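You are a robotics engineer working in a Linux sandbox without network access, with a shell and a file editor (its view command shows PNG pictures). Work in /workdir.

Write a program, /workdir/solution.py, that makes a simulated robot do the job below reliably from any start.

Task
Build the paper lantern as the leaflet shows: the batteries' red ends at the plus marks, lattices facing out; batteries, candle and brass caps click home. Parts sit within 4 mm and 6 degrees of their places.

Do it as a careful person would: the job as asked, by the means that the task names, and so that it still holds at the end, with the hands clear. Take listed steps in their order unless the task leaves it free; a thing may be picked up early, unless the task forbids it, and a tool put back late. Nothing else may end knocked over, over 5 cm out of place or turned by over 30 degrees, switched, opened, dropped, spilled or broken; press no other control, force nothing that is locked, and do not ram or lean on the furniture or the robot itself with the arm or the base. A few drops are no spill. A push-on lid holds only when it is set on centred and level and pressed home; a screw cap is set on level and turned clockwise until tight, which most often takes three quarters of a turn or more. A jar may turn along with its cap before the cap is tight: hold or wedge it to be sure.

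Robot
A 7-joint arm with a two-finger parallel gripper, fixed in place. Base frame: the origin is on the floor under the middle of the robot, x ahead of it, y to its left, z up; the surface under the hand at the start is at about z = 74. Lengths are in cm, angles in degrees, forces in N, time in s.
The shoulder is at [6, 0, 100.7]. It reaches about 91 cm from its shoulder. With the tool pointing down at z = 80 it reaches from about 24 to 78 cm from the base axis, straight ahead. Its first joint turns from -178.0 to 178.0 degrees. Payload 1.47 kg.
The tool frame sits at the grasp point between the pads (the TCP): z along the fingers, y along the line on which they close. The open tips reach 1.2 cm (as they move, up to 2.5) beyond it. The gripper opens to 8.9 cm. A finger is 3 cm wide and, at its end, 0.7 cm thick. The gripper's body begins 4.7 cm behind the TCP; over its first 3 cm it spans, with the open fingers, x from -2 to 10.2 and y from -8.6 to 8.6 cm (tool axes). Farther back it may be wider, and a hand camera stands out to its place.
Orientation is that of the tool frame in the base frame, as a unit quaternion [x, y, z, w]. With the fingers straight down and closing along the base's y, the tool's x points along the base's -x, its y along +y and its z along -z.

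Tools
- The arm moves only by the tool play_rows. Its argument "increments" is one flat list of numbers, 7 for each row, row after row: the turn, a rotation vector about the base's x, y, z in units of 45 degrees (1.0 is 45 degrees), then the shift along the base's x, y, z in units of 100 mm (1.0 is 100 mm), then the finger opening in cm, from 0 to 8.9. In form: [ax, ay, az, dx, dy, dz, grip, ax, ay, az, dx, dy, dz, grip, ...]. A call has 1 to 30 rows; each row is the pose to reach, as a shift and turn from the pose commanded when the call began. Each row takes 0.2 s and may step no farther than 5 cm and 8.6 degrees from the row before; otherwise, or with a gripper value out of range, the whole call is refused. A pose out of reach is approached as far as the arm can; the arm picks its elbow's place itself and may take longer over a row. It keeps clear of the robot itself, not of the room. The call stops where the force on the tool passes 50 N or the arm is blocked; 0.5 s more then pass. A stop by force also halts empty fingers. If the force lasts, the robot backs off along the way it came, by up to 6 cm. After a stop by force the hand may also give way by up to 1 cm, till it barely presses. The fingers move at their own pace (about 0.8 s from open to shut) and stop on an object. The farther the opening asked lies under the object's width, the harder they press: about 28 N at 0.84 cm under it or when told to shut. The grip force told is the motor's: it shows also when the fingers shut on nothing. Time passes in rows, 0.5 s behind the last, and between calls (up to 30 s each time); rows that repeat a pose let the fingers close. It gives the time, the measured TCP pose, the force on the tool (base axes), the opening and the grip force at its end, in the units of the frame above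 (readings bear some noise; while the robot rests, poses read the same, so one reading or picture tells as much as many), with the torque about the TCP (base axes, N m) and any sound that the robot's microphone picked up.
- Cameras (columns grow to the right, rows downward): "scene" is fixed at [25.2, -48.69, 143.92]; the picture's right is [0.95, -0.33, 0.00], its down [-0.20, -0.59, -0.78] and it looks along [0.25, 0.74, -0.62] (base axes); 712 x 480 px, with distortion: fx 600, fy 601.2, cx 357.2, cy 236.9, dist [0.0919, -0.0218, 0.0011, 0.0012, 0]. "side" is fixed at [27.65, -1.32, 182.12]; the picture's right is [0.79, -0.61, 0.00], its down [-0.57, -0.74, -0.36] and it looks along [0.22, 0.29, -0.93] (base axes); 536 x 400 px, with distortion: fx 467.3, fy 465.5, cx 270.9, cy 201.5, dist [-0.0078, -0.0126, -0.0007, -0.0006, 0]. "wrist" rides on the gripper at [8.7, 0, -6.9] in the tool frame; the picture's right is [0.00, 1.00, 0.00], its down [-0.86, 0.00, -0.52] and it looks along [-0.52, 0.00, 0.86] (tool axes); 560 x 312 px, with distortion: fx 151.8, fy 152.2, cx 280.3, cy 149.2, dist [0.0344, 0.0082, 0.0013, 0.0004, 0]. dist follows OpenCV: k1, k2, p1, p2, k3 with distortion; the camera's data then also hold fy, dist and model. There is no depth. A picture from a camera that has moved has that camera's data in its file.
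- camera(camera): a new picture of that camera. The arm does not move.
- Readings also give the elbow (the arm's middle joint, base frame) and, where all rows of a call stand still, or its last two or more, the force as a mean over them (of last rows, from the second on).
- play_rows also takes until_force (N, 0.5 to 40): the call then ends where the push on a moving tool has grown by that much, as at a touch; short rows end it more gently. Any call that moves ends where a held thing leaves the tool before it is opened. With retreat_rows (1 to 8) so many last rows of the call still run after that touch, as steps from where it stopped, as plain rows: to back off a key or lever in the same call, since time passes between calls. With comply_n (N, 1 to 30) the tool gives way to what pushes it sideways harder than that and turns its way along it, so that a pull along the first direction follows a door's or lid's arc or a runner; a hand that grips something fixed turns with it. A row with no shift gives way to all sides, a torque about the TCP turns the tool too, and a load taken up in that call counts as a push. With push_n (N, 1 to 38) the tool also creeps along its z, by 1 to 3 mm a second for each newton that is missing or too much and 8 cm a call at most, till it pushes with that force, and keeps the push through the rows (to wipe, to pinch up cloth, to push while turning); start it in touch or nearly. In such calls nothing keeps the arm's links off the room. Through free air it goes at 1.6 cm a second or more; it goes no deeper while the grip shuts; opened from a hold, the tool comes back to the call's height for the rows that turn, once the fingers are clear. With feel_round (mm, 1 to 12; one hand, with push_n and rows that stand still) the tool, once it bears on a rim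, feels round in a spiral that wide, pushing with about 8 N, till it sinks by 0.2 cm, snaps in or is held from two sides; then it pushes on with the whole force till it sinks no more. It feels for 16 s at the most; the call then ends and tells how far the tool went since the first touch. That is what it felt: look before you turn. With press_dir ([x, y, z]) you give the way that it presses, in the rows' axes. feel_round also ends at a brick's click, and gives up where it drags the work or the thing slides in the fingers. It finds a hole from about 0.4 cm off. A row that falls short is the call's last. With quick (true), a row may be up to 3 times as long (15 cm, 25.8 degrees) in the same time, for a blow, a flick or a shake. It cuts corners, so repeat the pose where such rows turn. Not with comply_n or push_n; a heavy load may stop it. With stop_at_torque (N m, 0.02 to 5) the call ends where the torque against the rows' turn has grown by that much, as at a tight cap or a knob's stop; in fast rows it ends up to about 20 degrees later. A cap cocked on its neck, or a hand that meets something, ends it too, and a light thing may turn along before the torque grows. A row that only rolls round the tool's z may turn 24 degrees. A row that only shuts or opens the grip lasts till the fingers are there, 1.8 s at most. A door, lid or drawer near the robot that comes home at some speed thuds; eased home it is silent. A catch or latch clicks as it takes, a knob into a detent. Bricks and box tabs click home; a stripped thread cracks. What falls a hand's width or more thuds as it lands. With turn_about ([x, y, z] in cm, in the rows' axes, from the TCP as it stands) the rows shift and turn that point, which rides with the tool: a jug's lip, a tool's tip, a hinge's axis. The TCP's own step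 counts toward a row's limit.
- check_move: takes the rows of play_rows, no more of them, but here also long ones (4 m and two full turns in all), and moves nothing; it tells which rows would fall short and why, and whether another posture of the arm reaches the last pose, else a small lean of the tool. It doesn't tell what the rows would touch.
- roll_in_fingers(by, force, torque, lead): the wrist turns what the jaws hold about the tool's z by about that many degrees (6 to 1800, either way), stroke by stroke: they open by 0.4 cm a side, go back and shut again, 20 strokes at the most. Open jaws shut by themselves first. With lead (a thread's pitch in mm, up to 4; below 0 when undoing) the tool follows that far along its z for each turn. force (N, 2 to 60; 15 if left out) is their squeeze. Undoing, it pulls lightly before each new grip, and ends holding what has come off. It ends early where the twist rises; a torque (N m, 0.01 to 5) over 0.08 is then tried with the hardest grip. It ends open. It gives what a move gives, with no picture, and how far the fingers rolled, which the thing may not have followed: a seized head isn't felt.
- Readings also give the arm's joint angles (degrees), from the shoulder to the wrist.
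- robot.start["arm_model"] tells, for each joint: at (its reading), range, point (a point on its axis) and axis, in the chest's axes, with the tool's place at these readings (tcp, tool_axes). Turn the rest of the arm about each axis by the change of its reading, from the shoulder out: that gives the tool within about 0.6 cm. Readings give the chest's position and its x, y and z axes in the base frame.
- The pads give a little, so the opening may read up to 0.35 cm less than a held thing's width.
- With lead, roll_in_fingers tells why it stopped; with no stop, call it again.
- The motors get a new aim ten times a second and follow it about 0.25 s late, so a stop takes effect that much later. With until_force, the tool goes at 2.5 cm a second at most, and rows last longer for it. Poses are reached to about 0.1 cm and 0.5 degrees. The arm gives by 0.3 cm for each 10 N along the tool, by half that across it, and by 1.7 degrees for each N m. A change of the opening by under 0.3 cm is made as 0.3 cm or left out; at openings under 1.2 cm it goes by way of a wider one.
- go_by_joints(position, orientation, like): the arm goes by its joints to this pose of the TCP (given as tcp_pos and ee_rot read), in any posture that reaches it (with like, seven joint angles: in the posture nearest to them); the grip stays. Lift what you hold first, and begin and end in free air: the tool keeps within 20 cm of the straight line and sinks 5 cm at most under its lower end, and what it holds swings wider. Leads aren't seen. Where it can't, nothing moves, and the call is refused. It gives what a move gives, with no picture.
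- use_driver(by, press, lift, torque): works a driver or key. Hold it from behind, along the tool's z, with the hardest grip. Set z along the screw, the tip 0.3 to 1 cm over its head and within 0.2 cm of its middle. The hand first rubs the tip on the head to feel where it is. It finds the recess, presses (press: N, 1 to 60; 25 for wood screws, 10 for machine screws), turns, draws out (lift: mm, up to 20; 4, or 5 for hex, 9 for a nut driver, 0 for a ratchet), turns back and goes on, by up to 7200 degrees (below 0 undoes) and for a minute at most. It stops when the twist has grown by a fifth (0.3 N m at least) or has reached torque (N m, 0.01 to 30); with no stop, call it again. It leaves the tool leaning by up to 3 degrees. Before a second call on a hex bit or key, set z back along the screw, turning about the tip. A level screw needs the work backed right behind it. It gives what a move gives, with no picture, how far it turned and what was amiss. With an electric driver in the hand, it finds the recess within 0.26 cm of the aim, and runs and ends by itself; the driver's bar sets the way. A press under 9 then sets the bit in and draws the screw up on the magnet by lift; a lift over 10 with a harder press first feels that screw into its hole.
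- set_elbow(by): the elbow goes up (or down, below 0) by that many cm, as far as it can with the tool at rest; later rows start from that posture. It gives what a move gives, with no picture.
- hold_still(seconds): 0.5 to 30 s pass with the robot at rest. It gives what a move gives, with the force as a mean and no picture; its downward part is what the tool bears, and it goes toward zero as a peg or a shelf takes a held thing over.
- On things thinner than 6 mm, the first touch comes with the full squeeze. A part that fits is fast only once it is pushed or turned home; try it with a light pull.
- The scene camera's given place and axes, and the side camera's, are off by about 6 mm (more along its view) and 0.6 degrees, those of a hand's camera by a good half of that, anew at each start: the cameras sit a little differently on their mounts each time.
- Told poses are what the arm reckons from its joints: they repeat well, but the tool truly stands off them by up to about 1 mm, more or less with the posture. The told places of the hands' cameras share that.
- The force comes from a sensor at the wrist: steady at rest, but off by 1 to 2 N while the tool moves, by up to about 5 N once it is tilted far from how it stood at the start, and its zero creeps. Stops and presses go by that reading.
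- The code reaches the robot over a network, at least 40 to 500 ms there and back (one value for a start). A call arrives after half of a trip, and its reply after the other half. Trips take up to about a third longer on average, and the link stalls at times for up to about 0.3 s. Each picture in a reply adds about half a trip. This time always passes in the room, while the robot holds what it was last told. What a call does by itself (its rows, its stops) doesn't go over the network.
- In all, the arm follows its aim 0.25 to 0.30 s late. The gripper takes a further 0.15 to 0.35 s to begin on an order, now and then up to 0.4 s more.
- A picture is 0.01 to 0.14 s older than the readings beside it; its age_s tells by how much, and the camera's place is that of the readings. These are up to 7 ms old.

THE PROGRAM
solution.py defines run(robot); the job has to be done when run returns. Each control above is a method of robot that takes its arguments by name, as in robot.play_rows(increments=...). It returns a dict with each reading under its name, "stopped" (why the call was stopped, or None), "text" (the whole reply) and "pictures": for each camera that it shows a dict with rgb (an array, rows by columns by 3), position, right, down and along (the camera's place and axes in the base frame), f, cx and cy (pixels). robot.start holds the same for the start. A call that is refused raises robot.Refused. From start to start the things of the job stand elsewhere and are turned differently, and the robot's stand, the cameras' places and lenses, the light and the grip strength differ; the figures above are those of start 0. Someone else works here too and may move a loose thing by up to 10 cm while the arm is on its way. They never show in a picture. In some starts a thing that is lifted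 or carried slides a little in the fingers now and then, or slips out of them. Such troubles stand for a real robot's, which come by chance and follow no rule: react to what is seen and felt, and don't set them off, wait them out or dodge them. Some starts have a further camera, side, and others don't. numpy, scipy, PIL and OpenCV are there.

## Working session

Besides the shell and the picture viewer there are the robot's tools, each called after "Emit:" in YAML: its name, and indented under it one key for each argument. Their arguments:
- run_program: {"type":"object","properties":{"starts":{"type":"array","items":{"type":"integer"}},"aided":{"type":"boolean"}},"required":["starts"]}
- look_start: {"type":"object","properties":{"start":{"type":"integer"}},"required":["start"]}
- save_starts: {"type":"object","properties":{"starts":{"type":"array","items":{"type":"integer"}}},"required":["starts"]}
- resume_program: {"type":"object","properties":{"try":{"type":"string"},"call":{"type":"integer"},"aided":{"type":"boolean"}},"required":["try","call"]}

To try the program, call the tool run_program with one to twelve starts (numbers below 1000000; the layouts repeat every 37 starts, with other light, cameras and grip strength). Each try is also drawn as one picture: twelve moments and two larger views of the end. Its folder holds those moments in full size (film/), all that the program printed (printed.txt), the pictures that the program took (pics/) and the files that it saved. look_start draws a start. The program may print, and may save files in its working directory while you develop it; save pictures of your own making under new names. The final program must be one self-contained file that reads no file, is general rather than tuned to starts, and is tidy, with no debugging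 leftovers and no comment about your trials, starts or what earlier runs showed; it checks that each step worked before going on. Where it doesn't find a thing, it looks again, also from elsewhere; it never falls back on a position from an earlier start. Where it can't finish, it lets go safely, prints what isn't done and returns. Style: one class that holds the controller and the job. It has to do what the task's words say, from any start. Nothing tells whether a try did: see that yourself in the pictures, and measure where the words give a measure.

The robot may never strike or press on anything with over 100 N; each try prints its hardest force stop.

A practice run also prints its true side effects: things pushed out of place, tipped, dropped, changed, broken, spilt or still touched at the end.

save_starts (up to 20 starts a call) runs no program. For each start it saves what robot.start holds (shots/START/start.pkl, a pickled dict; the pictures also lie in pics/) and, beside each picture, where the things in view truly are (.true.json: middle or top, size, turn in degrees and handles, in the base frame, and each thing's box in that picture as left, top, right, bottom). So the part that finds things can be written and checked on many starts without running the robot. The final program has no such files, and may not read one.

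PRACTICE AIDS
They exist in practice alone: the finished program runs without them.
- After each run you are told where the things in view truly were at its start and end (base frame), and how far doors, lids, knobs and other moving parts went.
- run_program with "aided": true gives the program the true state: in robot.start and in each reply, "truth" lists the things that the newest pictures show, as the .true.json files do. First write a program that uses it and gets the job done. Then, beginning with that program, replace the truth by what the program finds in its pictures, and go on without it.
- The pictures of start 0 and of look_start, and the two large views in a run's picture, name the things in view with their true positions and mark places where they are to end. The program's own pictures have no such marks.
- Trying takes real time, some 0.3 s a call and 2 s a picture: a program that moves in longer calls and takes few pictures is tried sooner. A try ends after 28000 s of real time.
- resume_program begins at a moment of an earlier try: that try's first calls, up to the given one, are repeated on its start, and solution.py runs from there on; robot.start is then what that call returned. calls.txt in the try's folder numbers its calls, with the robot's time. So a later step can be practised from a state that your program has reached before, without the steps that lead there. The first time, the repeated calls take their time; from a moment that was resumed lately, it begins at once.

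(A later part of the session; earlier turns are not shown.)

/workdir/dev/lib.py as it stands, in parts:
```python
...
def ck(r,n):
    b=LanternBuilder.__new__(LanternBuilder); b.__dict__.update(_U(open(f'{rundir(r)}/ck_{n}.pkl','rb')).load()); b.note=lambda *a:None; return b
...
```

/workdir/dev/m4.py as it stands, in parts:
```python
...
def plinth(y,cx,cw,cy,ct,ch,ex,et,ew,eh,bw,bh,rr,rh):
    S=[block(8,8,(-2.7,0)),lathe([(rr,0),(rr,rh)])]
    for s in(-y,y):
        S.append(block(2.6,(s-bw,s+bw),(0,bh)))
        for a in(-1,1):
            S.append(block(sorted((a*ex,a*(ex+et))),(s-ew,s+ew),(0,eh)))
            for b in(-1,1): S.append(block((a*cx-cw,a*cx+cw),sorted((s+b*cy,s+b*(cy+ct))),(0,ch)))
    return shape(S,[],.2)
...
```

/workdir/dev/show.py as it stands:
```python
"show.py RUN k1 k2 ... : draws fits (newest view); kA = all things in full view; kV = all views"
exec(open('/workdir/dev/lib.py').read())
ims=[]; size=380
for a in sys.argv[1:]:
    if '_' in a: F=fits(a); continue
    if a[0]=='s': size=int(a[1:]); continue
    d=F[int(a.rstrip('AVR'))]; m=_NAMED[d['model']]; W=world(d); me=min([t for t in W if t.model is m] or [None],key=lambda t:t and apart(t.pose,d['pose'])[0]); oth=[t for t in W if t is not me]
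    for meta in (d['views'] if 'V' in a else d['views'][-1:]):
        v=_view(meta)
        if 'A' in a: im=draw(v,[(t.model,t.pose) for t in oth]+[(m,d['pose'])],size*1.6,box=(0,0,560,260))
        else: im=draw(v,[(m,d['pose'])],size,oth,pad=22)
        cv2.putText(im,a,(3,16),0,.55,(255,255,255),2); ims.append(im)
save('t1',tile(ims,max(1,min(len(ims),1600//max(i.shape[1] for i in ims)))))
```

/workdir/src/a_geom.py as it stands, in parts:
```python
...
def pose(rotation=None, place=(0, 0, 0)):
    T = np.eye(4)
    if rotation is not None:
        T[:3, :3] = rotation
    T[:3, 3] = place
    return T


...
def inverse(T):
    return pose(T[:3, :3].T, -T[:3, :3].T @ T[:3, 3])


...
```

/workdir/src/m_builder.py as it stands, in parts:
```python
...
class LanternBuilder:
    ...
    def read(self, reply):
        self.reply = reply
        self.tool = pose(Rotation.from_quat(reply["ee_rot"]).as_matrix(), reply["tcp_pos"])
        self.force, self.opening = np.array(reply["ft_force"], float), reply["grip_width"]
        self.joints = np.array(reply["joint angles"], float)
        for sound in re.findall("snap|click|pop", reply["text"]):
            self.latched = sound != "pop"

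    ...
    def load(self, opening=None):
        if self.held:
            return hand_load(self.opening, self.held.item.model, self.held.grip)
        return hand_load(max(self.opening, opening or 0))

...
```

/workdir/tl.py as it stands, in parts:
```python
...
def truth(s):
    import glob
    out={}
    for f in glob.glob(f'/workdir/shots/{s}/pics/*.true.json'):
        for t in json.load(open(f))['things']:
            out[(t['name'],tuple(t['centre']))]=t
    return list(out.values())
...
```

```bash
cd /workdir && cat > dev/t19.py <<'E'
exec(open('/workdir/dev/lib.py').read())
for n in (151,293,407,558,612,644,777):
    try: b=ck('020_start7',n)
    except Exception as e: continue
    R=b.plinth.pose[:3,:3]; print(n,np.abs(R@R.T-np.eye(3)).max(), np.abs(b.aim[:3,:3]@b.aim[:3,:3].T-np.eye(3)).max())
E
python dev/t19.py; grep -n "" runs/020_start2/log.txt | sed -n '118,150p' | cut -c1-200; echo; grep -n "" runs/020_start20/log.txt | tail -42 | cut -c1-200 | head -30
```

```text
293 2.281421540573092e-08 2.220446049250313e-16
407 2.9197667987812537e-06 1.6863094561123714e-18
558 0.0029936779617962817 0.0014963179533640236
612 0.024206057620863586 3.3306690738754696e-16
644 0.049031992802122115 3.3306690738754696e-16
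777 0.4621504933618239 4.440892098500626e-16
118:237 431s plinth #74 plinth s0.55 c0.84 n2416 at[ 36.75 -15.98  75.98] err[-0.05 -0.08 -0.02] yaw0 t0 1 [0.03 0.   0.  ] 0.1 [0.01 0.01 0.06]
119:237 431s check #75 post s0.62 c1.00 n217 at[ 45.01 -14.04  81.86] err[ 0.01 -0.04  0.03] yaw0 t0 0.06 [ 0.01 -0.02 -0.04] [0.62 0.47 0.24 0.21 0.34 0.26]
120:237 431s --- cream panels cpu 29
121:239 435s refit #76 cream panel s0.78 c0.99 n148 at[50.42 21.76 80.7 ] err[ 0.02 -0.04 -0.  ] yaw-0 t0 0.78 [ 0.08 -0.03 -0.  ] [-0.07  0.09 -0.25]
122:239 435s plan cream panel ('cream panels', 0) cost 1.0 open 2.4 gap 0.60 tilt 0/0 [  0.     0.    11.27   0.   180.     0.  ]
123:242 442s refit #77 cream panel s0.70 c1.00 n336 at[50.37 21.71 80.7 ] err[-0.03 -0.09  0.  ] yaw-0 t0 0.68 [-0.05 -0.05  0.  ] [-0.37  0.24  0.09]
124:247 450s hold #78 cream panel s0.78 c0.78 n216 at[50.36 21.71 84.37] err[-0.04  0.01 -0.03] yaw-0 t0 [ 0.03  0.01 -0.01] | alt 0.79 [-0.02  0.07 -0.38] 0.61
125:250 456s hold #79 cream panel s0.60 c0.92 n216 at[ 39.87 -10.9   97.78] err[-0.03 -0.    0.28] yaw0 t0 [-0.01  0.01  0.21] | alt 0.68 [-0.03  0.31  0.1 ] 0.61
126:250 456s SLID #80 cream panel s0.68 c0.81 n213 at[ 39.85 -10.89  97.49] err[-0.05  0.01 -0.01] yaw0 t0 [-0.03  0.31  0.1 ]
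127:250 456s plinth #81 plinth s0.52 c0.86 n1501 at[ 36.74 -15.96  75.97] err[-0.06 -0.06 -0.03] yaw0 t0 1 [-0.01  0.01 -0.  ] 0.1 [0.02 0.02 0.15]
128:252 461s corner A 0 0.19 [-5.3  -0.04 11.68  5.57 -0.05 12.56] [-0.3  0.1 -0.2] [-0.02, -0.04, 0.01]
129:254 465s corner B 0 [-5.65  0.05 11.61  5.25  0.05 11.62] [ 0.1  0.2 -0.3] [-0.02, 0.02, 0.0] False
130:257 474s lowered 0.04 [0.4 0.3 0.2]
131:260 477s plinth #82 plinth s0.56 c0.95 n2264 at[ 36.75 -15.96  75.99] err[-0.05 -0.06 -0.01] yaw0 t0 1 [0.01 0.   0.01] -0.3 [0.02 0.02 0.08]
132:260 477s check #83 cream panel s0.76 c0.71 n166 at[ 39.91 -10.88  82.7 ] err[ 0.01  0.02 -0.  ] yaw1 t0 0.07 [-0.   -0.01 -0.  ] [0.76 0.73 0.74 0.76 0.22 0.36]
133:260 477s --- cream panels cpu 29
134:262 480s refit #84 cream panel s0.21 c0.01 n384 at[43.4  21.58 80.7 ] err[-0.7  -0.12 -0.  ] yaw1 t8 0.2 [ 0.06 -0.07 -0.  ] [0.73 0.41 0.49]
135:266 485s found #85 mat of the panels s0.75 c0.70 n1043 at[42.98 14.47 75.11]
136:268 487s refit #86 cream panel s0.20 c0.00 n394 at[43.41 21.76 80.7 ] err[-0.69  0.06 -0.  ] yaw-0 t8 0.21 [ 0.07  0.08 -0.  ] [-0.4   0.51 -0.23]
137:284 510s found #87 cream panel s0.41 c1.00 n437 at[ 24.64 -40.84  74.08] err[-15.26 -29.94  -8.62] yaw31 t0
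138:288 520s locate #88 cream panel s0.47 c0.79 n549 at[ 25.45 -41.73  73.81] err[-14.45 -30.83  -8.89] yaw32 t0 new 0.30 alone 0.50 0.7 up -0.20 [ 0.81 -0.9  -0.27]
139:288 520s TROUBLE there is no way to take a cream panel
140:288 520s --- cream panels cpu 38
141:292 528s locate #89 cream panel s0.29 c0.80 n349 at[ 24.88 -40.39  73.  ] err[-15.02 -29.49  -9.7 ] yaw32 t0 new 0.53 alone 0.67 0.5 up -0.28 [-0.57  1.34 -0.81]
142:292 528s TROUBLE there is no way to take a cream panel
143:292 528s --- cream panels cpu 42
144:296 536s locate #90 cream panel s0.29 c1.00 n718 at[ 25.09 -39.37  74.73] err[-14.81 -28.47  -7.97] yaw33 t0 new 0.29 alone 0.44 1.1 up -0.11 [0.21 1.02 1.73]
145:296 536s TROUBLE there is no way to take a cream panel
146:296 536s --- cream panels cpu 46
147:300 541s locate #91 cream panel s0.36 c0.50 n795 at[ 24.81 -40.19  74.2 ] err[-15.09 -29.29  -8.5 ] yaw31 t0 new 0.42 alone 0.44 1.3 up -0.14 [-0.28 -0.82 -0.53]
148:300 541s TROUBLE there is no way to take a cream panel
149:300 541s --- cream panels cpu 47
150:304 547s locate #92 cream panel s0.36 c0.81 n452 at[ 24.73 -39.15  74.12] err[-15.17 -28.25  -8.58] yaw31 t0 new 0.28 alone 0.39 1.0 up -0.16 [-0.08  1.05 -0.07]

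55:110 236s found #40 candle s0.62 c0.62 n191 at[ 48.58 -41.84  75.99]
56:114 244s locate #41 candle s0.52 c0.79 n425 at[ 48.63 -42.07  76.23] new 0.38 alone 0.61 1.2 up 0.04 [ 0.05 -0.22  0.24]
57:118 251s found #42 candle s0.61 c0.60 n183 at[ 48.59 -41.78  75.85]
58:122 260s locate #43 candle s0.50 c0.79 n429 at[ 48.66 -42.04  76.29] new 0.46 alone 0.60 1.2 up -0.00 [ 0.07 -0.26  0.43]
59:122 260s plan candle None cost 3.5 open 3.7 gap 0.60 tilt 30/0 [ -1.93   1.18   2.6   24.68  87.52 -24.68]
60:125 277s locate #44 candle s0.50 c0.73 n622 at[ 48.65 -42.05  76.21] new 0.42 alone 0.55 1.1 up 0.05 [-0.01 -0.02 -0.08]
61:130 286s hold #45 candle s0.49 c0.33 n227 at[ 48.72 -42.09  79.9 ] [-0.    0.03  0.36] | alt 0.52 [-0.07  0.1   0.11] 3.01
62:131 286s hold #46 candle s0.52 c0.34 n226 at[ 48.75 -42.05  79.87] [-0.03  0.03  0.05] | alt 0.54 [-0.07  0.07 -0.17] 3.01
63:137 306s --- candle cpu 35
64:141 311s locate #47 candle s0.67 c0.90 n365 at[37.77 50.29 75.5 ] new 0.78 alone 0.79 0.1 up 0.00 [-0.23  0.29 -0.  ]
65:141 311s plan candle ('candle', 0) cost 5.7 open 4.8 gap 0.11 tilt 60/30 [ -1.13   0.69   3.7   40.91 145.1  -10.96]
66:143 315s locate #48 candle s0.67 c0.94 n561 at[37.77 50.28 75.5 ] new 0.69 alone 0.72 0.1 up 0.00 [ 0.   -0.01  0.  ]
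67:148 325s hold #49 candle s0.63 c0.84 n188 at[37.7  50.23 79.1 ] [-0.13 -0.03  0.82] | alt 0.64 [-0.07 -0.08  0.92] 2.96
68:150 333s SHORT None [11.8 23.2] [  31.5   53.2  -70.6   88.8 -118.9  -94.7  175.3]
69:153 337s SHORT None [ 9.9 20.2] [  29.4   54.3  -69.9   90.  -118.9  -94.9  175. ]
70:153 337s MISHAP the arm did not get where it was sent
71:154 337s hold #50 candle s0.78 c0.51 n189 at[48.88  1.68 89.69] [ 0.01 -0.02 -0.97] | alt 0.80 [ 0.04 -0.05 -1.12] 2.96
72:156 341s SHORT None [51.6 47.2] [  29.9   53.2  -70.5   90.6 -119.4  -95.1  174.7]
73:158 344s SHORT None [51.9 47.4] [  29.7   51.2  -69.7   90.8 -120.8  -94.5  175.3]
74:158 344s MISHAP the arm did not get where it was sent
75:159 344s hold #51 candle s0.80 c0.51 n189 at[48.5   1.54 91.19] [ 0.02 -0.02 -0.18] | alt 0.80 [ 0.03 -0.03 -0.09] 2.96
76:161 349s SHORT None [19.8 17.6] [  29.    51.8  -69.3   90.1 -120.5  -94.6  175.3]
77:163 352s SHORT None [19.5 17.2] [  29.    52.2  -69.4   89.9 -120.2  -94.1  175.8]
78:163 352s MISHAP the arm did not get where it was sent
79:164 352s hold #52 candle s0.81 c0.51 n189 at[49.02  1.27 90.63] [ 0.01 -0.01  0.01] | alt 0.82 [ 0.02 -0.02 -0.03] 2.96
80:166 355s SHORT None [19.  17.1] [  28.2   52.8  -68.9   89.  -119.8  -94.1  175.8]
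81:168 358s SHORT None [18.5 16.9] [  28.2   54.3  -69.8   88.8 -118.5  -94.7  175.3]
82:168 358s MISHAP the arm did not get where it was sent
83:169 358s hold #53 candle s0.82 c0.51 n186 at[49.5   1.01 89.93] [ 0.   -0.    0.04] | alt 0.82 [ 0.01 -0.01  0.02] 2.96
84:171 361s SHORT None [18.1 16.7] [  27.6   54.9  -69.5   88.1 -118.   -94.6  175.6]
```

```bash
cd /workdir && sed -n '138,156p' runs/020_start20/calls.log | cut -c1-420; python - <<'E'
import json
for l in open('runs/020_start2/truth.log'):
    n,r=l.split(' ',1)
    if 205<int(n)<270: print(n,[(t[1],t[3]) for t in json.loads(r) if 'cream' in t[0]])
E
sed -n '238,250p' runs/020_start2/calls.log | cut -c1-250
```

```text
138 307.6 play_rows 2r g3.7  [36.89, 48.33, 84.79] F [-0.3, 0.4, -0.1] T [-0.07, -0.04, -0.01] w 3.68 0.1 [36, 29, 24, 101, -15, 53, 10] 
139 None camera  {'camera': 'wrist'} None F None T None w None None [] 
140 310.7 play_rows 8r g3.7  [37.05, 42.22, 83.31] F [0.1, 0.6, 0.1] T [-0.09, 0.01, 0.0] w 3.68 0.1 [38, 21, 17, 114, -8, 46, 47] 
141 None camera  {'camera': 'wrist'} None F None T None w None None [] 
142 315.2 play_rows 12r g4.8  [34.64, 45.02, 79.44] F [1.3, 1.5, 0.4] T [-0.16, 0.11, 0.03] w 4.77 0.1 [77, 43, -23, 144, -8, -65, 16] 
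143 None camera  {'camera': 'wrist'} None F None T None w None None [] 
144 317.1 play_rows 1r g4.8  [34.71, 44.99, 79.44] F [1.0, 1.5, 0.2] T [-0.13, 0.08, -0.01] w 4.77 0.1 [76, 43, -23, 144, -9, -65, 16] 
145 321.2 play_rows 16r g4.8 {'until_force': 5} [36.9, 48.92, 76.81] F [1.0, 1.7, 0.2] T [-0.15, 0.09, 0.0] w 4.77 0.1 [74, 50, -21, 132, -9, -61, 18] 
146 323.1 play_rows 2r g2.1  [36.99, 48.94, 76.84] F [1.2, 1.7, 0.7] T [-0.15, 0.07, -0.01] w 2.96 21.5 [74, 50, -21, 132, -9, -61, 18] mean force: [1.03, 1.61, 0.38]
147 325.0 play_rows 5r g2.1  [36.98, 48.89, 80.48] F [1.0, 1.6, -0.3] T [-0.12, 0.07, -0.01] w 2.96 20.7 [74, 42, -22, 136, -10, -58, 17] 
148 None camera  {'camera': 'wrist'} None F None T None w None None [] 
149 331.9 play_rows 25r g2.1  [50.24, 2.3, 92.5] F [-0.3, 0.5, -1.0] T [-0.03, -0.04, -0.01] w 2.96 21.0 [32, 53, -71, 88, -119, -95, 175] 
150 333.0 play_rows 9r g2.1  [50.06, 2.0, 92.4] F [-0.1, 0.6, -0.3] T [-0.08, -0.01, -0.01] w 2.96 21.4 [32, 53, -71, 89, -119, -95, 175] out of reach, approached as far as the arm can: row 1 (row 1: joint 6, 7 at its end (1 is at the shoulder); short by 1.9 cm and 5.0 degrees)
151 334.2 play_rows 3r g2.1  [49.98, 1.97, 92.91] F [0.0, 0.5, -0.2] T [-0.06, -0.01, -0.02] w 2.96 21.6 [32, 53, -71, 89, -119, -95, 176] out of reach, approached as far as the arm can: row 1 (row 1: joint 6, 7 at its end (1 is at the shoulder); short by 1.6 cm and 0.0 degrees)
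152 335.7 set_elbow  {'by': 20} [49.98, 1.97, 92.9] F [0.0, 0.6, -0.1] T [-0.09, -0.01, -0.01] w 2.96 21.3 [32, 53, -71, 89, -119, -95, 176] out of reach, approached as far as the arm can: row 1
153 336.9 play_rows 5r g2.1  [49.46, 0.61, 91.28] F [-0.1, 0.7, -0.2] T [-0.09, -0.03, 0.0] w 2.96 21.3 [29, 54, -70, 90, -119, -95, 175] out of reach, approached as far as the arm can: row 1 (row 1: joint 6, 7 at its end (1 is at the shoulder); short by 0.9 cm and 2.0 degrees)
154 None camera  {'camera': 'wrist'} None F None T None w None None [] 
155 340.1 set_elbow  {'by': 20} [49.47, 0.62, 91.3] F [0.1, 0.5, -0.3] T [-0.06, 0.01, 0.01] w 2.96 21.7 [29, 54, -70, 90, -119, -95, 175] out of reach, approached as far as the arm can: row 1
156 341.3 play_rows 24r g2.1  [49.23, 0.57, 92.06] F [0.1, 0.5, -0.2] T [-0.07, 0.02, -0.01] w 2.96 21.4 [30, 53, -70, 91, -119, -95, 175] out of reach, approached as far as the arm can: row 1 (row 1: joint 6, 7 at its end (1 is at the shoulder); short by 1.0 cm and 0.0 degrees)
207 [([44.1, 21.7, 80.7], 8), ([50.4, 21.8, 80.7], 0)]
209 [([44.1, 21.7, 80.7], 8), ([50.4, 21.8, 80.7], 0)]
214 [([44.1, 21.7, 80.7], 8), ([50.4, 21.8, 80.7], 0)]
217 [([44.1, 21.7, 80.7], 8), ([50.4, 21.8, 80.7], 0)]
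237 [([44.1, 21.7, 80.7], 8), ([50.4, 21.8, 80.7], 0)]
239 [([44.1, 21.7, 80.7], 8), ([50.4, 21.8, 80.7], 0)]
242 [([44.1, 21.7, 80.7], 8), ([50.4, 21.8, 80.7], 0)]
247 [([44.1, 21.7, 80.7], 8), ([50.4, 21.7, 84.4], 0)]
250 [([44.1, 21.7, 80.7], 8), ([39.9, -10.9, 97.5], 0)]
260 [([44.1, 21.7, 80.7], 8), ([39.9, -10.9, 82.7], 0)]
262 [([44.1, 21.7, 80.7], 8), ([39.9, -10.9, 82.7], 0)]
264 [([44.1, 21.7, 80.7], 8), ([39.9, -10.9, 82.7], 0)]
266 [([44.1, 21.7, 80.7], 8), ([39.9, -10.9, 82.7], 0)]
268 [([44.1, 21.7, 80.7], 8), ([39.9, -10.9, 82.7], 0)]
238 435.3 play_rows 16r g2.7  [50.33, 21.9, 94.74] F [0.0, 0.2, -0.4] T [-0.03, 0.0, 0.0] w 2.73 0.1 [19, 6, 8, 113, -1, 61, 121] 
239 None camera  {'camera': 'wrist'} None F None T None w None None [] 
240 439.3 play_rows 16r g2.4  [50.42, 21.88, 92.02] F [-0.1, 0.2, -0.1] T [-0.04, -0.02, 0.0] w 2.44 0.1 [13, 8, 14, 116, -2, 57, 4] 
241 441.9 play_rows 10r g2.4  [50.45, 21.77, 90.41] F [-0.2, 0.2, 0.0] T [-0.04, -0.04, 0.0] w 2.44 0.1 [9, 9, 18, 117, -4, 54, -62] 
242 None camera  {'camera': 'wrist'} None F None T None w None None [] 
243 442.9 play_rows 1r g2.4  [50.45, 21.77, 90.42] F [-0.3, 0.1, 0.0] T [-0.03, -0.05, 0.0] w 2.44 0.1 [9, 9, 18, 117, -4, 54, -62] 
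244 446.4 play_rows 15r g2.4 {'until_force': 5} [50.36, 21.76, 86.25] F [-0.3, 0.0, -0.2] T [0.0, -0.04, 0.0] w 2.44 0.0 [9, 13, 18, 120, -6, 49, -60] 
245 448.1 play_rows 2r g0.0  [50.38, 21.8, 86.25] F [-0.1, 0.0, -0.5] T [0.01, -0.11, 0.02] w 0.61 27.2 [9, 13, 18, 120, -6, 49, -61] mean force: [-0.26, 0.01, -0.37]
246 449.7 play_rows 5r g0.0  [50.43, 21.74, 89.94] F [-0.3, 0.2, -0.7] T [-0.05, -0.04, 0.0] w 0.61 26.5 [9, 10, 18, 117, -4, 54, -62] 
247 None camera  {'camera': 'wrist'} None F None T None w None None [] 
248 454.9 play_rows 21r g0.0  [41.11, -9.58, 104.91] F [-0.2, 0.5, -0.7] T [-0.08, -0.02, 0.0] w 0.61 26.9 [-16, -23, 1, 126, 0, 77, 9] 
249 456.4 play_rows 4r g0.0  [39.9, -10.91, 103.38] F [-0.3, 0.3, -0.5] T [-0.05, -0.04, 0.0] w 0.61 26.9 [-18, -24, 0, 129, 0, 75, 14] 
250 None camera  {'camera': 'wrist'} None F None T None w None None [] 
```

```bash
cd /workdir && sed -n '30,58p' runs/020_start20/log.txt | cut -c1-200; echo; grep -n "#8[5-9] \|#9[0-5] " runs/020_start4/log.txt | cut -c1-220
```

```text
46 110s lowered 0.4 [ 1.7  0.8 -0.3]
49 113s plinth #26 plinth s0.63 c0.87 n1074 at[46.43 -4.51 75.97] err[-0.07 -0.01 -0.03] yaw1 t0 1 [ 0.01 -0.01 -0.01] 0.1 [0.01 0.01 0.11]
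49 113s check #27 battery s0.67 c1.00 n121 at[47.38 -7.76 78.14] err[-0.02  0.04 -0.16] yaw1 t138 0.1 [0.07 0.04 0.04] [0.67 0.65 0.6  0.59 0.3  0.3 ]
55 125s pressed True -0.02 [-2.5  0.8  9.3] 0.0
56 127s --- batteries cpu 16
60 136s locate #28 battery s0.77 c1.00 n297 at[ 48.01 -53.27  74.69] err[ 0.01  0.13 -0.01] yaw1 t26 new 0.76 alone 0.78 0.0 up 0.00 [-0.06 -0.28 -0.25]
60 136s plan battery None cost 0.7 open 3.2 gap 0.28 tilt 0/0 [ -2.1    0.04  -0.   126.66  -1.36 126.66]
62 140s locate #29 battery s0.75 c1.00 n445 at[ 47.99 -53.3   74.69] err[-0.01  0.1  -0.01] yaw1 t26 new 0.76 alone 0.79 0.1 up 0.00 [-0.02 -0.03 -0.  ]
67 149s hold #30 battery s0.66 c0.97 n104 at[ 48.05 -53.31  78.34] err[ 0.05  0.09 -0.06] yaw-0 t26 [ 0.06  0.   -0.55] | alt 0.65 [ 0.05  0.01 -0.77] 1.36
68 149s hold #31 battery s0.66 c0.96 n104 at[ 48.02 -53.27  78.43] err[0.02 0.03 0.03] yaw-0 t26 [ 0.   -0.   -0.19] | alt 0.67 [ 0.02 -0.03 -0.06] 1.36
73 166s --- batteries cpu 19
77 170s locate #32 battery s0.78 c0.98 n301 at[62.03 -6.04 74.67] err[ 0.03  0.06 -0.03] yaw0 t22 new 0.76 alone 0.77 0.1 up 0.00 [ 0.03 -0.04 -0.01]
77 170s plan battery ('batteries', 0) cost 2.7 open 3.2 gap 0.11 tilt 0/1 [-2.25  0.05  0.    0.96 90.   -0.96]
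79 176s locate #33 battery s0.77 c0.99 n448 at[62.05 -6.05 74.67] err[ 0.05  0.05 -0.03] yaw0 t22 new 0.75 alone 0.76 0.0 up 0.00 [ 0.02 -0.01 -0.  ]
84 185s hold #34 battery s0.74 c0.81 n101 at[62.09 -6.03 78.37] err[ 0.09 -0.03 -0.03] yaw-0 t22 [-0.03 -0.   -0.17] | alt 0.77 [-0.11  0.1  -1.79] 1.36
87 192s hold #35 battery s0.75 c0.89 n101 at[45.57 -1.21 81.67] err[-0.03 -0.01 -0.03] yaw0 t23 [-0.    0.   -0.22] | alt 0.77 [-0.08  0.11 -2.58] 1.36
87 192s plinth #36 plinth s0.61 c1.00 n1308 at[46.49 -4.51 75.99] err[-0.01 -0.01 -0.01] yaw1 t0 1 [0.06 0.01 0.01] 0.0 [0.01 0.01 0.09]
89 197s probe [0 0] 0.53 [ 0.06  0.02 -0.09] [0.07 0.01 0.  ] [ 0.7  0.6 -0.6]
90 198s lowered 0.57 [-0.1  0.5  0.5]
92 204s lowered 0.46 [0.3 0.6 0.2]
95 207s plinth #37 plinth s0.61 c0.91 n1092 at[46.5  -4.5  75.98] err[ 0.   -0.   -0.02] yaw1 t0 1 [0.02 0.01 0.  ] -0.1 [0.01 0.01 0.12]
95 207s check #38 battery s0.71 c0.82 n110 at[45.61 -1.21 78.13] err[-0.09 -0.01 -0.27] yaw1 t23 0.04 [-0.02  0.01  0.03] [0.71 0.66 0.58 0.65 0.47 0.47]
101 218s pressed True -0.04 [-1.7 -0.3  7.4] 0.0
102 219s --- candle cpu 20
106 229s locate #39 candle s0.44 c0.89 n425 at[ 48.63 -42.07  76.28] new 0.30 alone 0.64 1.4 up 0.00 [-0.25 -0.09 -0.02]
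110 236s found #40 candle s0.62 c0.62 n191 at[ 48.58 -41.84  75.99]
114 244s locate #41 candle s0.52 c0.79 n425 at[ 48.63 -42.07  76.23] new 0.38 alone 0.61 1.2 up 0.04 [ 0.05 -0.22  0.24]
118 251s found #42 candle s0.61 c0.60 n183 at[ 48.59 -41.78  75.85]
122 260s locate #43 candle s0.50 c0.79 n429 at[ 48.66 -42.04  76.29] new 0.46 alone 0.60 1.2 up -0.00 [ 0.07 -0.26  0.43]

127:249 452s refit #85 cream panel s0.89 c0.99 n148 at[53.16 28.73 80.7 ] err[-0.04 -0.07 -0.  ] yaw0 t0 0.89 [-0.03 -0.12 -0.  ] [0.12 0.14 0.08]
129:252 459s refit #86 cream panel s0.82 c1.00 n336 at[53.15 28.71 80.7 ] err[-0.05 -0.09  0.  ] yaw0 t0 0.76 [-0.01 -0.02  0.  ] [ 0.17  0.21 -0.18]
130:257 466s hold #87 cream panel s0.41 c0.95 n216 at[53.05 28.78 84.33] err[-0.05  0.08  1.63] yaw0 t0 [-0.02  0.    0.34] | alt 0.68 [-0.    2.11 -7.43] 0.59
131:257 466s SLID #88 cream panel s0.68 c0.90 n177 at[53.02 28.08 82.26] err[-0.08 -0.62 -0.44] yaw0 t0 [-0.    2.11 -7.43]
132:260 475s hold #89 cream panel s0.55 c0.94 n180 at[ 51.93 -14.05  97.71] err[-0.07  0.45 -0.49] yaw0 t7 [ 0.01 -0.01  0.05] | alt 0.55 [-0.01 -0.09  1.19] 0.59
133:260 475s plinth #90 plinth s0.61 c0.96 n1177 at[ 45.95 -14.24  75.98] err[-0.25 -0.04 -0.02] yaw0 t0 1 [-0.09  0.03  0.  ] -0.0 [0.02 0.02 0.16]
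135:264 480s hold #91 cream panel s0.59 c0.94 n180 at[ 51.79 -13.86  97.68] err[-0.11  0.44 -0.52] yaw0 t7 [ 0.02 -0.   -0.05] | alt 0.59 [ 0.02 -0.05  0.49] 0.59
136:264 480s plinth #92 plinth s0.61 c0.95 n1203 at[ 45.97 -14.22  75.98] err[-0.23 -0.02 -0.02] yaw0 t0 1 [0.01 0.02 0.  ] 0.0 [0.02 0.02 0.16]
138:268 485s hold #93 cream panel s0.61 c0.95 n180 at[ 51.86 -13.73  97.62] err[-0.14  0.47 -0.48] yaw0 t6 [-0.03 -0.01  0.4 ] | alt 0.59 [ 0.   -0.07  1.04] 0.59
139:268 485s plinth #94 plinth s0.61 c0.95 n1226 at[ 45.99 -14.23  75.98] err[-0.21 -0.03 -0.02] yaw0 t0 1 [ 0.03 -0.01  0.  ] 0.0 [0.02 0.02 0.16]
141:272 490s hold #95 cream panel s0.58 c0.94 n182 at[ 51.88 -13.64  97.68] err[-0.12  0.46 -0.52] yaw0 t5 [ 0.   -0.01  0.17] | alt 0.58 [-0.   -0.09  1.2 ] 0.59
```

```bash
cd /workdir && python - <<'E'
import json
p=None
for l in open('runs/020_start2/truth.log'):
    n,r=l.split(' ',1)
    q=[(t[1],t[3]) for t in json.loads(r) if 'cream' in t[0] and abs(t[1][0]-44)<2]
    if q and q!=p: print(n,q); p=q
E
grep -n "plan\|TROUB\|MISH" runs/020_start2/log.txt | head -14 | cut -c1-150; python dev/show.py s330 020_start20 39V 41V 43V 020_start4 88 89 93
```

```text
3 [([43.4, 21.7, 80.7], 0)]
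121 [([44.1, 21.7, 80.7], 8)]
20:31 64s plan battery None cost 2.7 open 6.8 gap 0.38 tilt 3/0 [-1.89  0.53  0.   75.97 57.64 57.64]
26:48 92s plan battery ('batteries', 1) cost 1.3 open 3.2 gap 0.12 tilt 0/1 [ -2.16   0.61   0.    12.27  89.39 -12.27]
39:76 137s plan battery ('batteries', 0) cost 1.3 open 3.2 gap 0.12 tilt 0/0 [-2.25 -0.    0.   -0.05 90.    0.05]
52:103 184s plan candle None cost 4.7 open 4.8 gap 0.60 tilt 15/65 [ -1.42   0.01   2.98 142.57  -0.6  109.4 ]
58:123 229s plan candle ('candle', 0) cost 0.6 open 4.8 gap 0.26 tilt 0/0 [  0.     0.     4.07 180.    -0.     0.  ]
71:149 272s plan post ('posts', 2) cost 0.9 open 3.8 gap 0.60 tilt 0/0 [  0.    0.   10.5 180.   -0.    0. ]
82:166 302s plan post ('posts', 3) cost 1.2 open 3.8 gap 0.60 tilt 0/0 [  0.    0.   10.5 180.   -0.    0. ]
93:186 337s plan post ('posts', 1) cost 1.2 open 3.8 gap 0.60 tilt 0/0 [  0.    0.   10.5 180.   -0.    0. ]
105:207 376s plan post ('posts', 0) cost 1.3 open 3.8 gap 0.60 tilt 0/0 [  0.     0.    10.5  127.28 127.28   0.  ]
122:239 435s plan cream panel ('cream panels', 0) cost 1.0 open 2.4 gap 0.60 tilt 0/0 [  0.     0.    11.27   0.   180.     0.  ]
139:288 520s TROUBLE there is no way to take a cream panel
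142:292 528s TROUBLE there is no way to take a cream panel
145:296 536s TROUBLE there is no way to take a cream panel
148:300 541s TROUBLE there is no way to take a cream panel
```

View /workdir/v/t1.png

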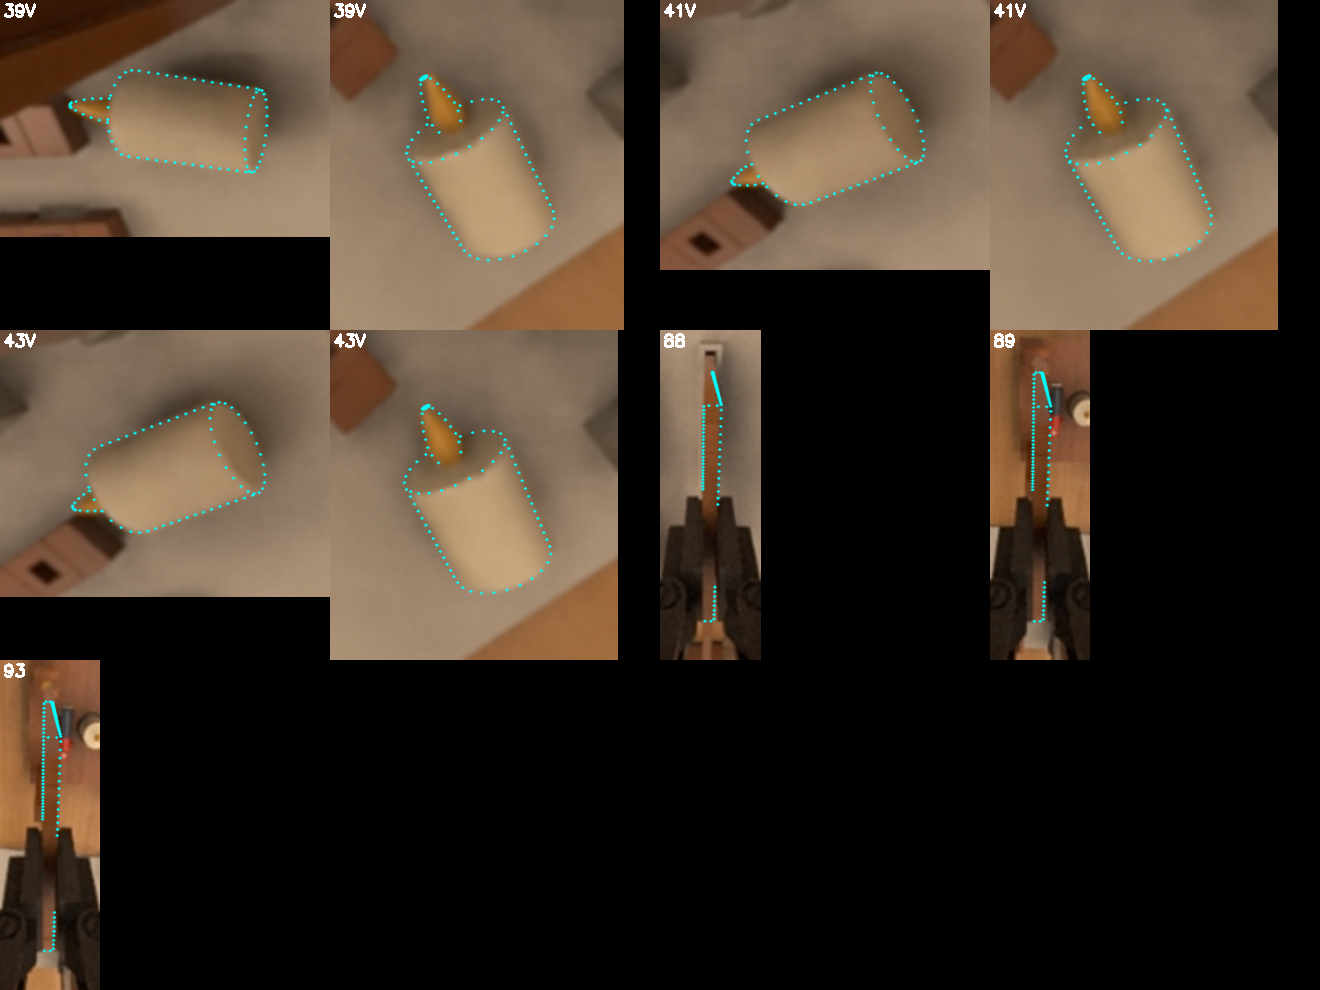

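```bash
cd /workdir && sed -n '96,124p' runs/020_start2/calls.log | grep -v camera | cut -c1-200; python - <<'E'
import json
for l in open('runs/020_start2/truth.log'):
    n,r=l.split(' ',1)
    if 90<int(n)<125: print(n,[(t[1],t[3]) for t in json.loads(r) if 'cream' in t[0]])
E
python - <<'E'
import pickle
s=pickle.load(open('/workdir/shots/0/start.pkl','rb'))
print(s['arm_model'])
E
```

```text
96 173.1 play_rows 10r g0.0 {'until_force': 5} [38.54, -13.06, 81.34] F [0.1, 0.1, -0.3] T [-0.01, 0.02, 0.0] w 0.0 22.7 [-35, -6, 13, 153, 3, 33, 8] stopped in row 10: the force on the tool changed b
97 174.1 play_rows 2r g0.0  [38.59, -13.08, 81.3] F [-1.6, 0.7, 4.4] T [0.03, 0.06, 0.0] w 0.0 22.4 [-35, -6, 13, 153, 3, 33, 8] 
98 175.1 play_rows 2r g0.0  [38.59, -13.14, 81.04] F [-0.3, 0.9, 5.5] T [0.02, 0.06, 0.0] w 0.0 21.9 [-35, -6, 13, 153, 3, 32, 8] heard: snap
99 176.5 play_rows 4r g0.0  [38.52, -13.03, 84.07] F [0.0, 0.4, -0.2] T [-0.06, 0.01, 0.0] w 0.0 22.2 [-34, -11, 12, 152, 4, 39, 7] 
100 181.9 play_rows 23r g0.0  [35.53, -52.89, 85.7] F [-0.1, 0.3, -0.2] T [-0.05, 0.0, 0.0] w 0.0 22.9 [-56, 32, -6, 91, 4, 57, -34] 
102 184.0 play_rows 7r g0.0  [29.4, -53.29, 84.24] F [0.0, 0.3, -0.2] T [-0.04, 0.01, 0.0] w 0.0 23.3 [-53, 30, -15, 99, 10, 53, 2] 
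104 189.1 play_rows 10r g4.8  [37.23, -55.91, 81.65] F [0.1, 0.2, -0.3] T [-0.02, 0.03, 0.0] w 4.76 0.1 [-57, 57, -14, 56, 19, 82, 27] 
106 190.4 play_rows 1r g4.8  [37.23, -55.92, 81.67] F [0.1, 0.3, -0.2] T [-0.03, 0.03, 0.0] w 4.76 0.0 [-57, 57, -14, 56, 19, 82, 27] 
107 193.6 play_rows 13r g4.8 {'until_force': 5} [37.38, -54.84, 77.77] F [-0.2, -0.2, -0.1] T [0.02, -0.02, 0.0] w 4.76 0.0 [-56, 56, -14, 62, 20, 76, 26] 
108 195.0 play_rows 2r g2.1  [37.38, -54.83, 77.75] F [-0.3, 0.0, -0.1] T [0.01, -0.02, -0.01] w 2.93 21.8 [-56, 56, -14, 63, 20, 76, 26] mean force: [-0.18, -0.03, -0.06]
109 196.6 play_rows 5r g2.1  [37.36, -54.8, 81.39] F [0.0, 0.2, -0.6] T [-0.02, 0.0, 0.0] w 2.93 21.3 [-56, 54, -14, 61, 19, 79, 27] 
112 204.1 play_rows 30r g2.1  [56.76, 11.7, 95.46] F [-0.1, -0.1, -1.0] T [0.03, -0.05, 0.0] w 2.93 21.7 [-1, -6, 16, 141, 32, 10, -15] 
113 209.3 play_rows 21r g2.1  [31.38, 38.98, 80.5] F [-0.2, 0.0, -0.4] T [0.03, 0.01, -0.03] w 2.93 21.8 [-54, -26, 117, 154, 173, 51, -153] 
114 210.9 play_rows 5r g2.1 {'until_force': 4} [31.32, 38.97, 78.28] F [-0.5, -0.1, -0.6] T [0.05, -0.02, -0.04] w 2.93 21.4 [-68, -25, 130, 153, 175, 55, -158] 
115 214.2 play_rows 16r g2.1 {'until_force': 3} [31.38, 38.91, 77.44] F [-0.5, 0.0, 0.4] T [0.03, 0.0, -0.04] w 2.93 21.7 [-89, -21, 148, 153, 175, 56, -167] stopped in row 14: the force on the tool c
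116 215.4 play_rows 2r g3.7  [31.38, 38.91, 77.44] F [-0.3, 0.1, -0.2] T [0.02, 0.01, -0.04] w 3.71 0.1 [-89, -21, 148, 153, 175, 56, -167] mean force: [-0.34, 0.03, -0.08]
117 217.0 play_rows 5r g3.7  [31.39, 38.88, 82.49] F [-0.3, 0.0, -0.4] T [0.05, -0.01, -0.05] w 3.71 0.0 [-77, -9, 134, 154, 173, 46, -170] 
118 219.2 play_rows 4r g3.7  [31.38, 38.98, 90.48] F [-0.3, -0.1, -0.4] T [0.06, -0.01, -0.03] w 3.71 0.1 [-11, -29, 73, 154, 159, 35, -138] 
119 223.2 go_by_joints  {'position': [31.36253659197481, 38.90305645848129, 90.43927031175902], 'like': [56.89798135973241, -28.7, 0.0, 154.3, 0.0, 34.7, -3.1020186402675707], 'orientation': [0.730398
120 226.5 play_rows 10r g3.7  [30.92, 38.29, 85.42] F [0.1, 0.3, 0.0] T [-0.05, 0.02, -0.01] w 3.71 0.2 [105, 10, -49, 129, 10, 45, -7] 
122 228.8 play_rows 8r g3.7  [30.96, 32.19, 83.84] F [-0.3, 0.2, 0.0] T [-0.04, -0.04, 0.0] w 3.71 0.0 [106, 0, -54, 140, 1, 40, 40] 
124 230.8 play_rows 3r g3.7  [30.94, 32.17, 87.88] F [-0.1, 0.2, -0.3] T [-0.03, -0.01, -0.01] w 3.71 0.1 [110, -9, -57, 138, -10, 47, 48] 
93 [([43.4, 21.7, 80.7], 0), ([50.4, 21.8, 80.7], 0)]
101 [([43.4, 21.7, 80.7], 0), ([50.4, 21.8, 80.7], 0)]
103 [([43.4, 21.7, 80.7], 0), ([50.4, 21.8, 80.7], 0)]
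105 [([43.4, 21.7, 80.7], 0), ([50.4, 21.8, 80.7], 0)]
110 [([43.4, 21.7, 80.7], 0), ([50.4, 21.8, 80.7], 0)]
111 [([43.4, 21.7, 80.7], 0), ([50.4, 21.8, 80.7], 0)]
121 [([44.1, 21.7, 80.7], 8), ([50.4, 21.8, 80.7], 0)]
123 [([44.1, 21.7, 80.7], 8), ([50.4, 21.8, 80.7], 0)]
{'at': [77.53, -3.52, 0.5, 103.49, 0.06, 80.03, -101.95], 'range': [[-175.0, 175.0], [-116.0, 118.0], [-175.0, 175.0], [-3.0, 181.0], [-175.0, 175.0], [-95.0, 178.0], [-175.0, 175.0]], 'point': [[6.0, 0.0, 0.0], [6.0, 0.0, 0.0], [5.61, -1.76, 29.24], [6.7, 3.37, 29.57], [13.97, 37.68, 31.27], [13.97, 37.68, 31.27], [15.54, 45.12, 21.57]], 'axis': [[0.0, 0.0, 1.0], [-0.9764, 0.2159, 0.0], [-0.0133, -0.0599, 0.9981], [-0.9783, 0.2073, -0.0005], [0.2043, 0.9635, -0.1731], [-0.9782, 0.2075, 0.0004], [-0.0004, 0.0001, -1.0]], 'slides': [False, False, False, False, False, False, False], 'tcp': [15.53, 45.12, 6.59], 'tool_axes': [[-1.0, 0.0004, 0.0004], [0.0004, 1.0, 0.0001], [-0.0004, 0.0001, -1.0]]}
```

```bash
cd /workdir
for d in runs/015* runs/017* runs/018* runs/019* runs/020*; do echo "$d lifts=$(grep -c ' plan ' $d/log.txt) $(grep -n 'left the tool\|thud' $d/calls.log | awk -F: '{split($2,a," "); printf "%s(%s %s) ", a[1],a[4],($0~/thud/?"thud":"left")}') | $(grep 'SLID' $d/log.txt | python -c "
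import sys,re
for l in sys.stdin:
    v=[float(x) for x in re.findall(r'\[([^\]]*)\]',l)[-1].split()]
    if abs(v[1])>0.6: print(l.split()[0],l.split()[4],v,end='; ')
")"; done | cut -c1-330
```

```text
runs/015_start1 lifts=17  | 
runs/015_start2 lifts=13  | 
runs/015_start3 lifts=9 209(17r left)  | 186 post [-0.26, 1.24, -6.19]; 188 post [-0.55, 0.85, 5.63]; 
runs/015_start4 lifts=3  | 
runs/015_start5 lifts=33  | 
runs/015_start6 lifts=4  | 54 battery [-0.19, 0.94, 14.18]; 
runs/017_start2 lifts=0  | 
runs/018_start1 lifts=3 34(11r thud)  | 
runs/018_start2 lifts=5 132(30r thud)  | 
runs/018_start4 lifts=12 43(6r left)  | 
runs/018_start5 lifts=9 155(6r left) 217(10r left)  | 215 post [-0.02, 2.44, 0.13]; 
runs/018_start6 lifts=33  | 
runs/018_start7 lifts=31  | 
runs/019_start1 lifts=  | 
runs/020_start2 lifts=10  | 
runs/020_start20 lifts=5  | 
runs/020_start30 lifts=9 178(15r thud)  | 
runs/020_start4 lifts=14 39(3r left)  | 257 cream [-0.0, 2.11, -7.43]; 
runs/020_start6 lifts=30  | 
runs/020_start7 lifts=25  | grep: runs/017_start2/calls.log: No such file or directory
grep: runs/019_start1/log.txt: No such file or directory
grep: runs/019_start1/calls.log: No such file or directory
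grep: runs/019_start1/log.txt: No such file or directory
```

```bash
cd /workdir && for x in "015_start3 209" "018_start1 34" "018_start2 132" "018_start4 43" "018_start5 155" "018_start5 217" "020_start30 178" "020_start4 39"; do set -- $x; echo "== $x"; sed -n "$(($2-2)),$(($2+1))p" runs/$1/calls.log | grep -v camera | sed 's/F \[.*\] w /w /; s/\[[-0-9, ]*\] / /' | cut -c1-230; done; grep -n "17[0-9] \|18[0-9] \|19[0-9] " runs/020_start30/log.txt | grep "^[0-9]*:1[789]" | cut -c1-190
```

```text
== 015_start3 209
207 343.9 play_rows 6r g1.1  [84.35, 2.59, 92.35] w 2.0 22.3 
209 347.4 play_rows 17r g1.1  [75.48, 15.52, 92.63] w 1.13 0.1 stopped in row 13: the held thing left the tool; the commanded pose is now the measured one
210 349.8 play_rows 7r g1.1  [79.06, -4.06, 96.25] w 1.13 0.1 
== 018_start1 34
33 81.4 play_rows 1r g3.2  [67.65, -7.76, 79.93] w 3.25 0.0  
34 84.4 play_rows 11r g3.2 {'until_force': 5} [67.67, -7.8, 76.92] w 3.25 0.0  heard: thud
35 86.1 play_rows 2r g0.5  [67.65, -7.8, 77.01] w 0.47 0.0  mean force: [-0.19, 0.05, -0.08]
== 018_start2 132
132 242.9 play_rows 30r g2.1  [36.64, -53.17, 97.91] w 2.03 0.0  heard: thud | stopped in row 6: the held thing left the tool; the commanded pose is now the measured one
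== 018_start4 43
41 86.6 play_rows 13r g0.5  [42.61, -14.44, 83.87] w 1.4 22.1  
43 88.2 play_rows 6r g0.5 {'until_force': 5} [42.57, -14.38, 81.84] w 0.49 0.0  stopped in row 5: the held thing left the tool; the commanded pose is now the measured one
44 89.8 play_rows 5r g0.5  [42.56, -14.36, 85.84] w 0.49 0.0  
== 018_start5 155
153 299.5 play_rows 2r g1.8  [43.95, -13.74, 83.73] w 1.89 1.0  
154 301.6 play_rows 2r g1.8  [43.91, -13.75, 83.64] w 1.31 3.1  heard: snap
155 303.3 play_rows 6r g1.8  [43.76, -13.74, 85.86] w 1.79 0.1  stopped in row 6: the held thing left the tool; the commanded pose is now the measured one
156 305.4 play_rows 7r g1.8  [51.53, -30.87, 96.41] w 1.79 0.0  
== 018_start5 217
216 413.0 play_rows 18r g1.1  [52.5, -29.6, 95.66] w 2.0 22.9  
217 415.6 play_rows 10r g1.1  [50.16, -19.4, 95.68] w 1.12 0.0  stopped in row 10: the held thing left the tool; the commanded pose is now the measured one
218 419.8 play_rows 11r g1.1  [63.37, -15.6, 94.72] w 1.12 0.0  
== 020_start30 178
176 367.7 play_rows 6r g1.1  [66.13, 28.57, 91.56] w 2.0 21.8  
178 370.8 play_rows 15r g1.1  [51.11, 46.13, 94.63] w 1.12 0.1  heard: thud | stopped in row 9: the held thing left the tool; the commanded pose is now the measured one
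179 375.9 play_rows 19r g1.1  [60.1, 35.75, 94.68] w 1.12 0.2  
== 020_start4 39
37 75.7 play_rows 5r g0.5  [29.25, -52.1, 81.26] w 1.4 22.7  
39 77.2 play_rows 3r g0.5  [29.23, -52.12, 85.27] w 0.49 0.0  stopped in row 3: the held thing left the tool; the commanded pose is now the measured one
40 78.8 play_rows 5r g0.5  [29.21, -52.07, 93.24] w 0.49 0.1  
84:170 353s refit #58 post s0.75 c1.00 n447 at[66.13 28.51 81.9 ] err[ 0.04 -0.1   0.07] yaw1 t0 0.75 [ 0.11  0.03 -0.  ] [0.16 0.13 1.29]
85:170 353s plan post ('posts', 1) cost 1.3 open 3.8 gap 0.60 tilt 0/0 [  0.    0.   10.5   0.  180.    0. ]
86:172 357s refit #59 post s0.74 c1.00 n665 at[66.13 28.52 81.9 ] err[ 0.03 -0.08  0.07] yaw1 t0 0.76 [-0.    0.02  0.  ] [-0.16 -0.12 -0.15]
87:177 368s hold #60 post s0.72 c1.00 n256 at[66.11 28.56 86.17] err[ 0.   -0.13  0.04] yaw-1 t0 [ 0.03  0.01 -0.24] | alt 0.72 [-0.01  0.04 -0.07] 2.0
88:178 371s MISHAP a post slipped out of the fingers
89:178 371s TROUBLE a post slipped out of the fingers
90:178 371s --- posts cpu 25
91:182 381s found #61 post s0.64 c0.97 n611 at[59.92 48.96 75.01] err[-0.   -0.11  0.01] yaw-14 t90
92:186 390s locate #62 post s0.56 c0.79 n944 at[59.93 48.97 75.01] err[ 0.  -0.1  0. ] yaw-41 t90 new 0.58 alone 0.59 0.0 up -0.00 [ 0.    0.01 -0.  ]
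93:186 390s TROUBLE there is no way to take a post
94:186 390s --- posts cpu 28
95:188 394s refit #63 post s0.75 c1.00 n452 at[70.67 23.94 81.89] err[-0.02 -0.07  0.07] yaw-0 t0 0.75 [ 0.05  0.06 -0.01] [ 0.45  0.22 -0.08]
96:188 394s plan post ('posts', 1) cost 1.9 open 3.8 gap 0.60 tilt 0/0 [  0.    0.   10.5   0.  180.    0. ]
97:191 402s refit #64 post s0.75 c1.00 n673 at[70.68 23.95 81.87] err[-0.02 -0.05  0.04] yaw-1 t0 0.76 [ 0.01  0.02 -0.02] [-0.42  0.04 -0.74]
98:196 412s hold #65 post s0.70 c1.00 n254 at[70.72 23.92 86.19] err[ 0.02 -0.08  0.07] yaw0 t0 [-0.07 -0.   -0.26] | alt 0.70 [-0.06 -0.01 -0.32] 2.0
99:198 418s hold #66 post s0.72 c1.00 n254 at[38.98 53.91 86.79] err[-0.02 -0.2  -0.04] yaw-0 t0 [-0.01  0.   -0.01] | alt 0.72 [-0.01  0.   -0.  ] 2.0
100:198 418s plinth #67 plinth s0.70 c0.70 n1352 at[43.42 46.62 75.98] err[ 0.02 -0.18 -0.02] yaw0 t0 1 [ 0.02 -0.04  0.  ] 0.2 [0.02 0.02 0.12]
```

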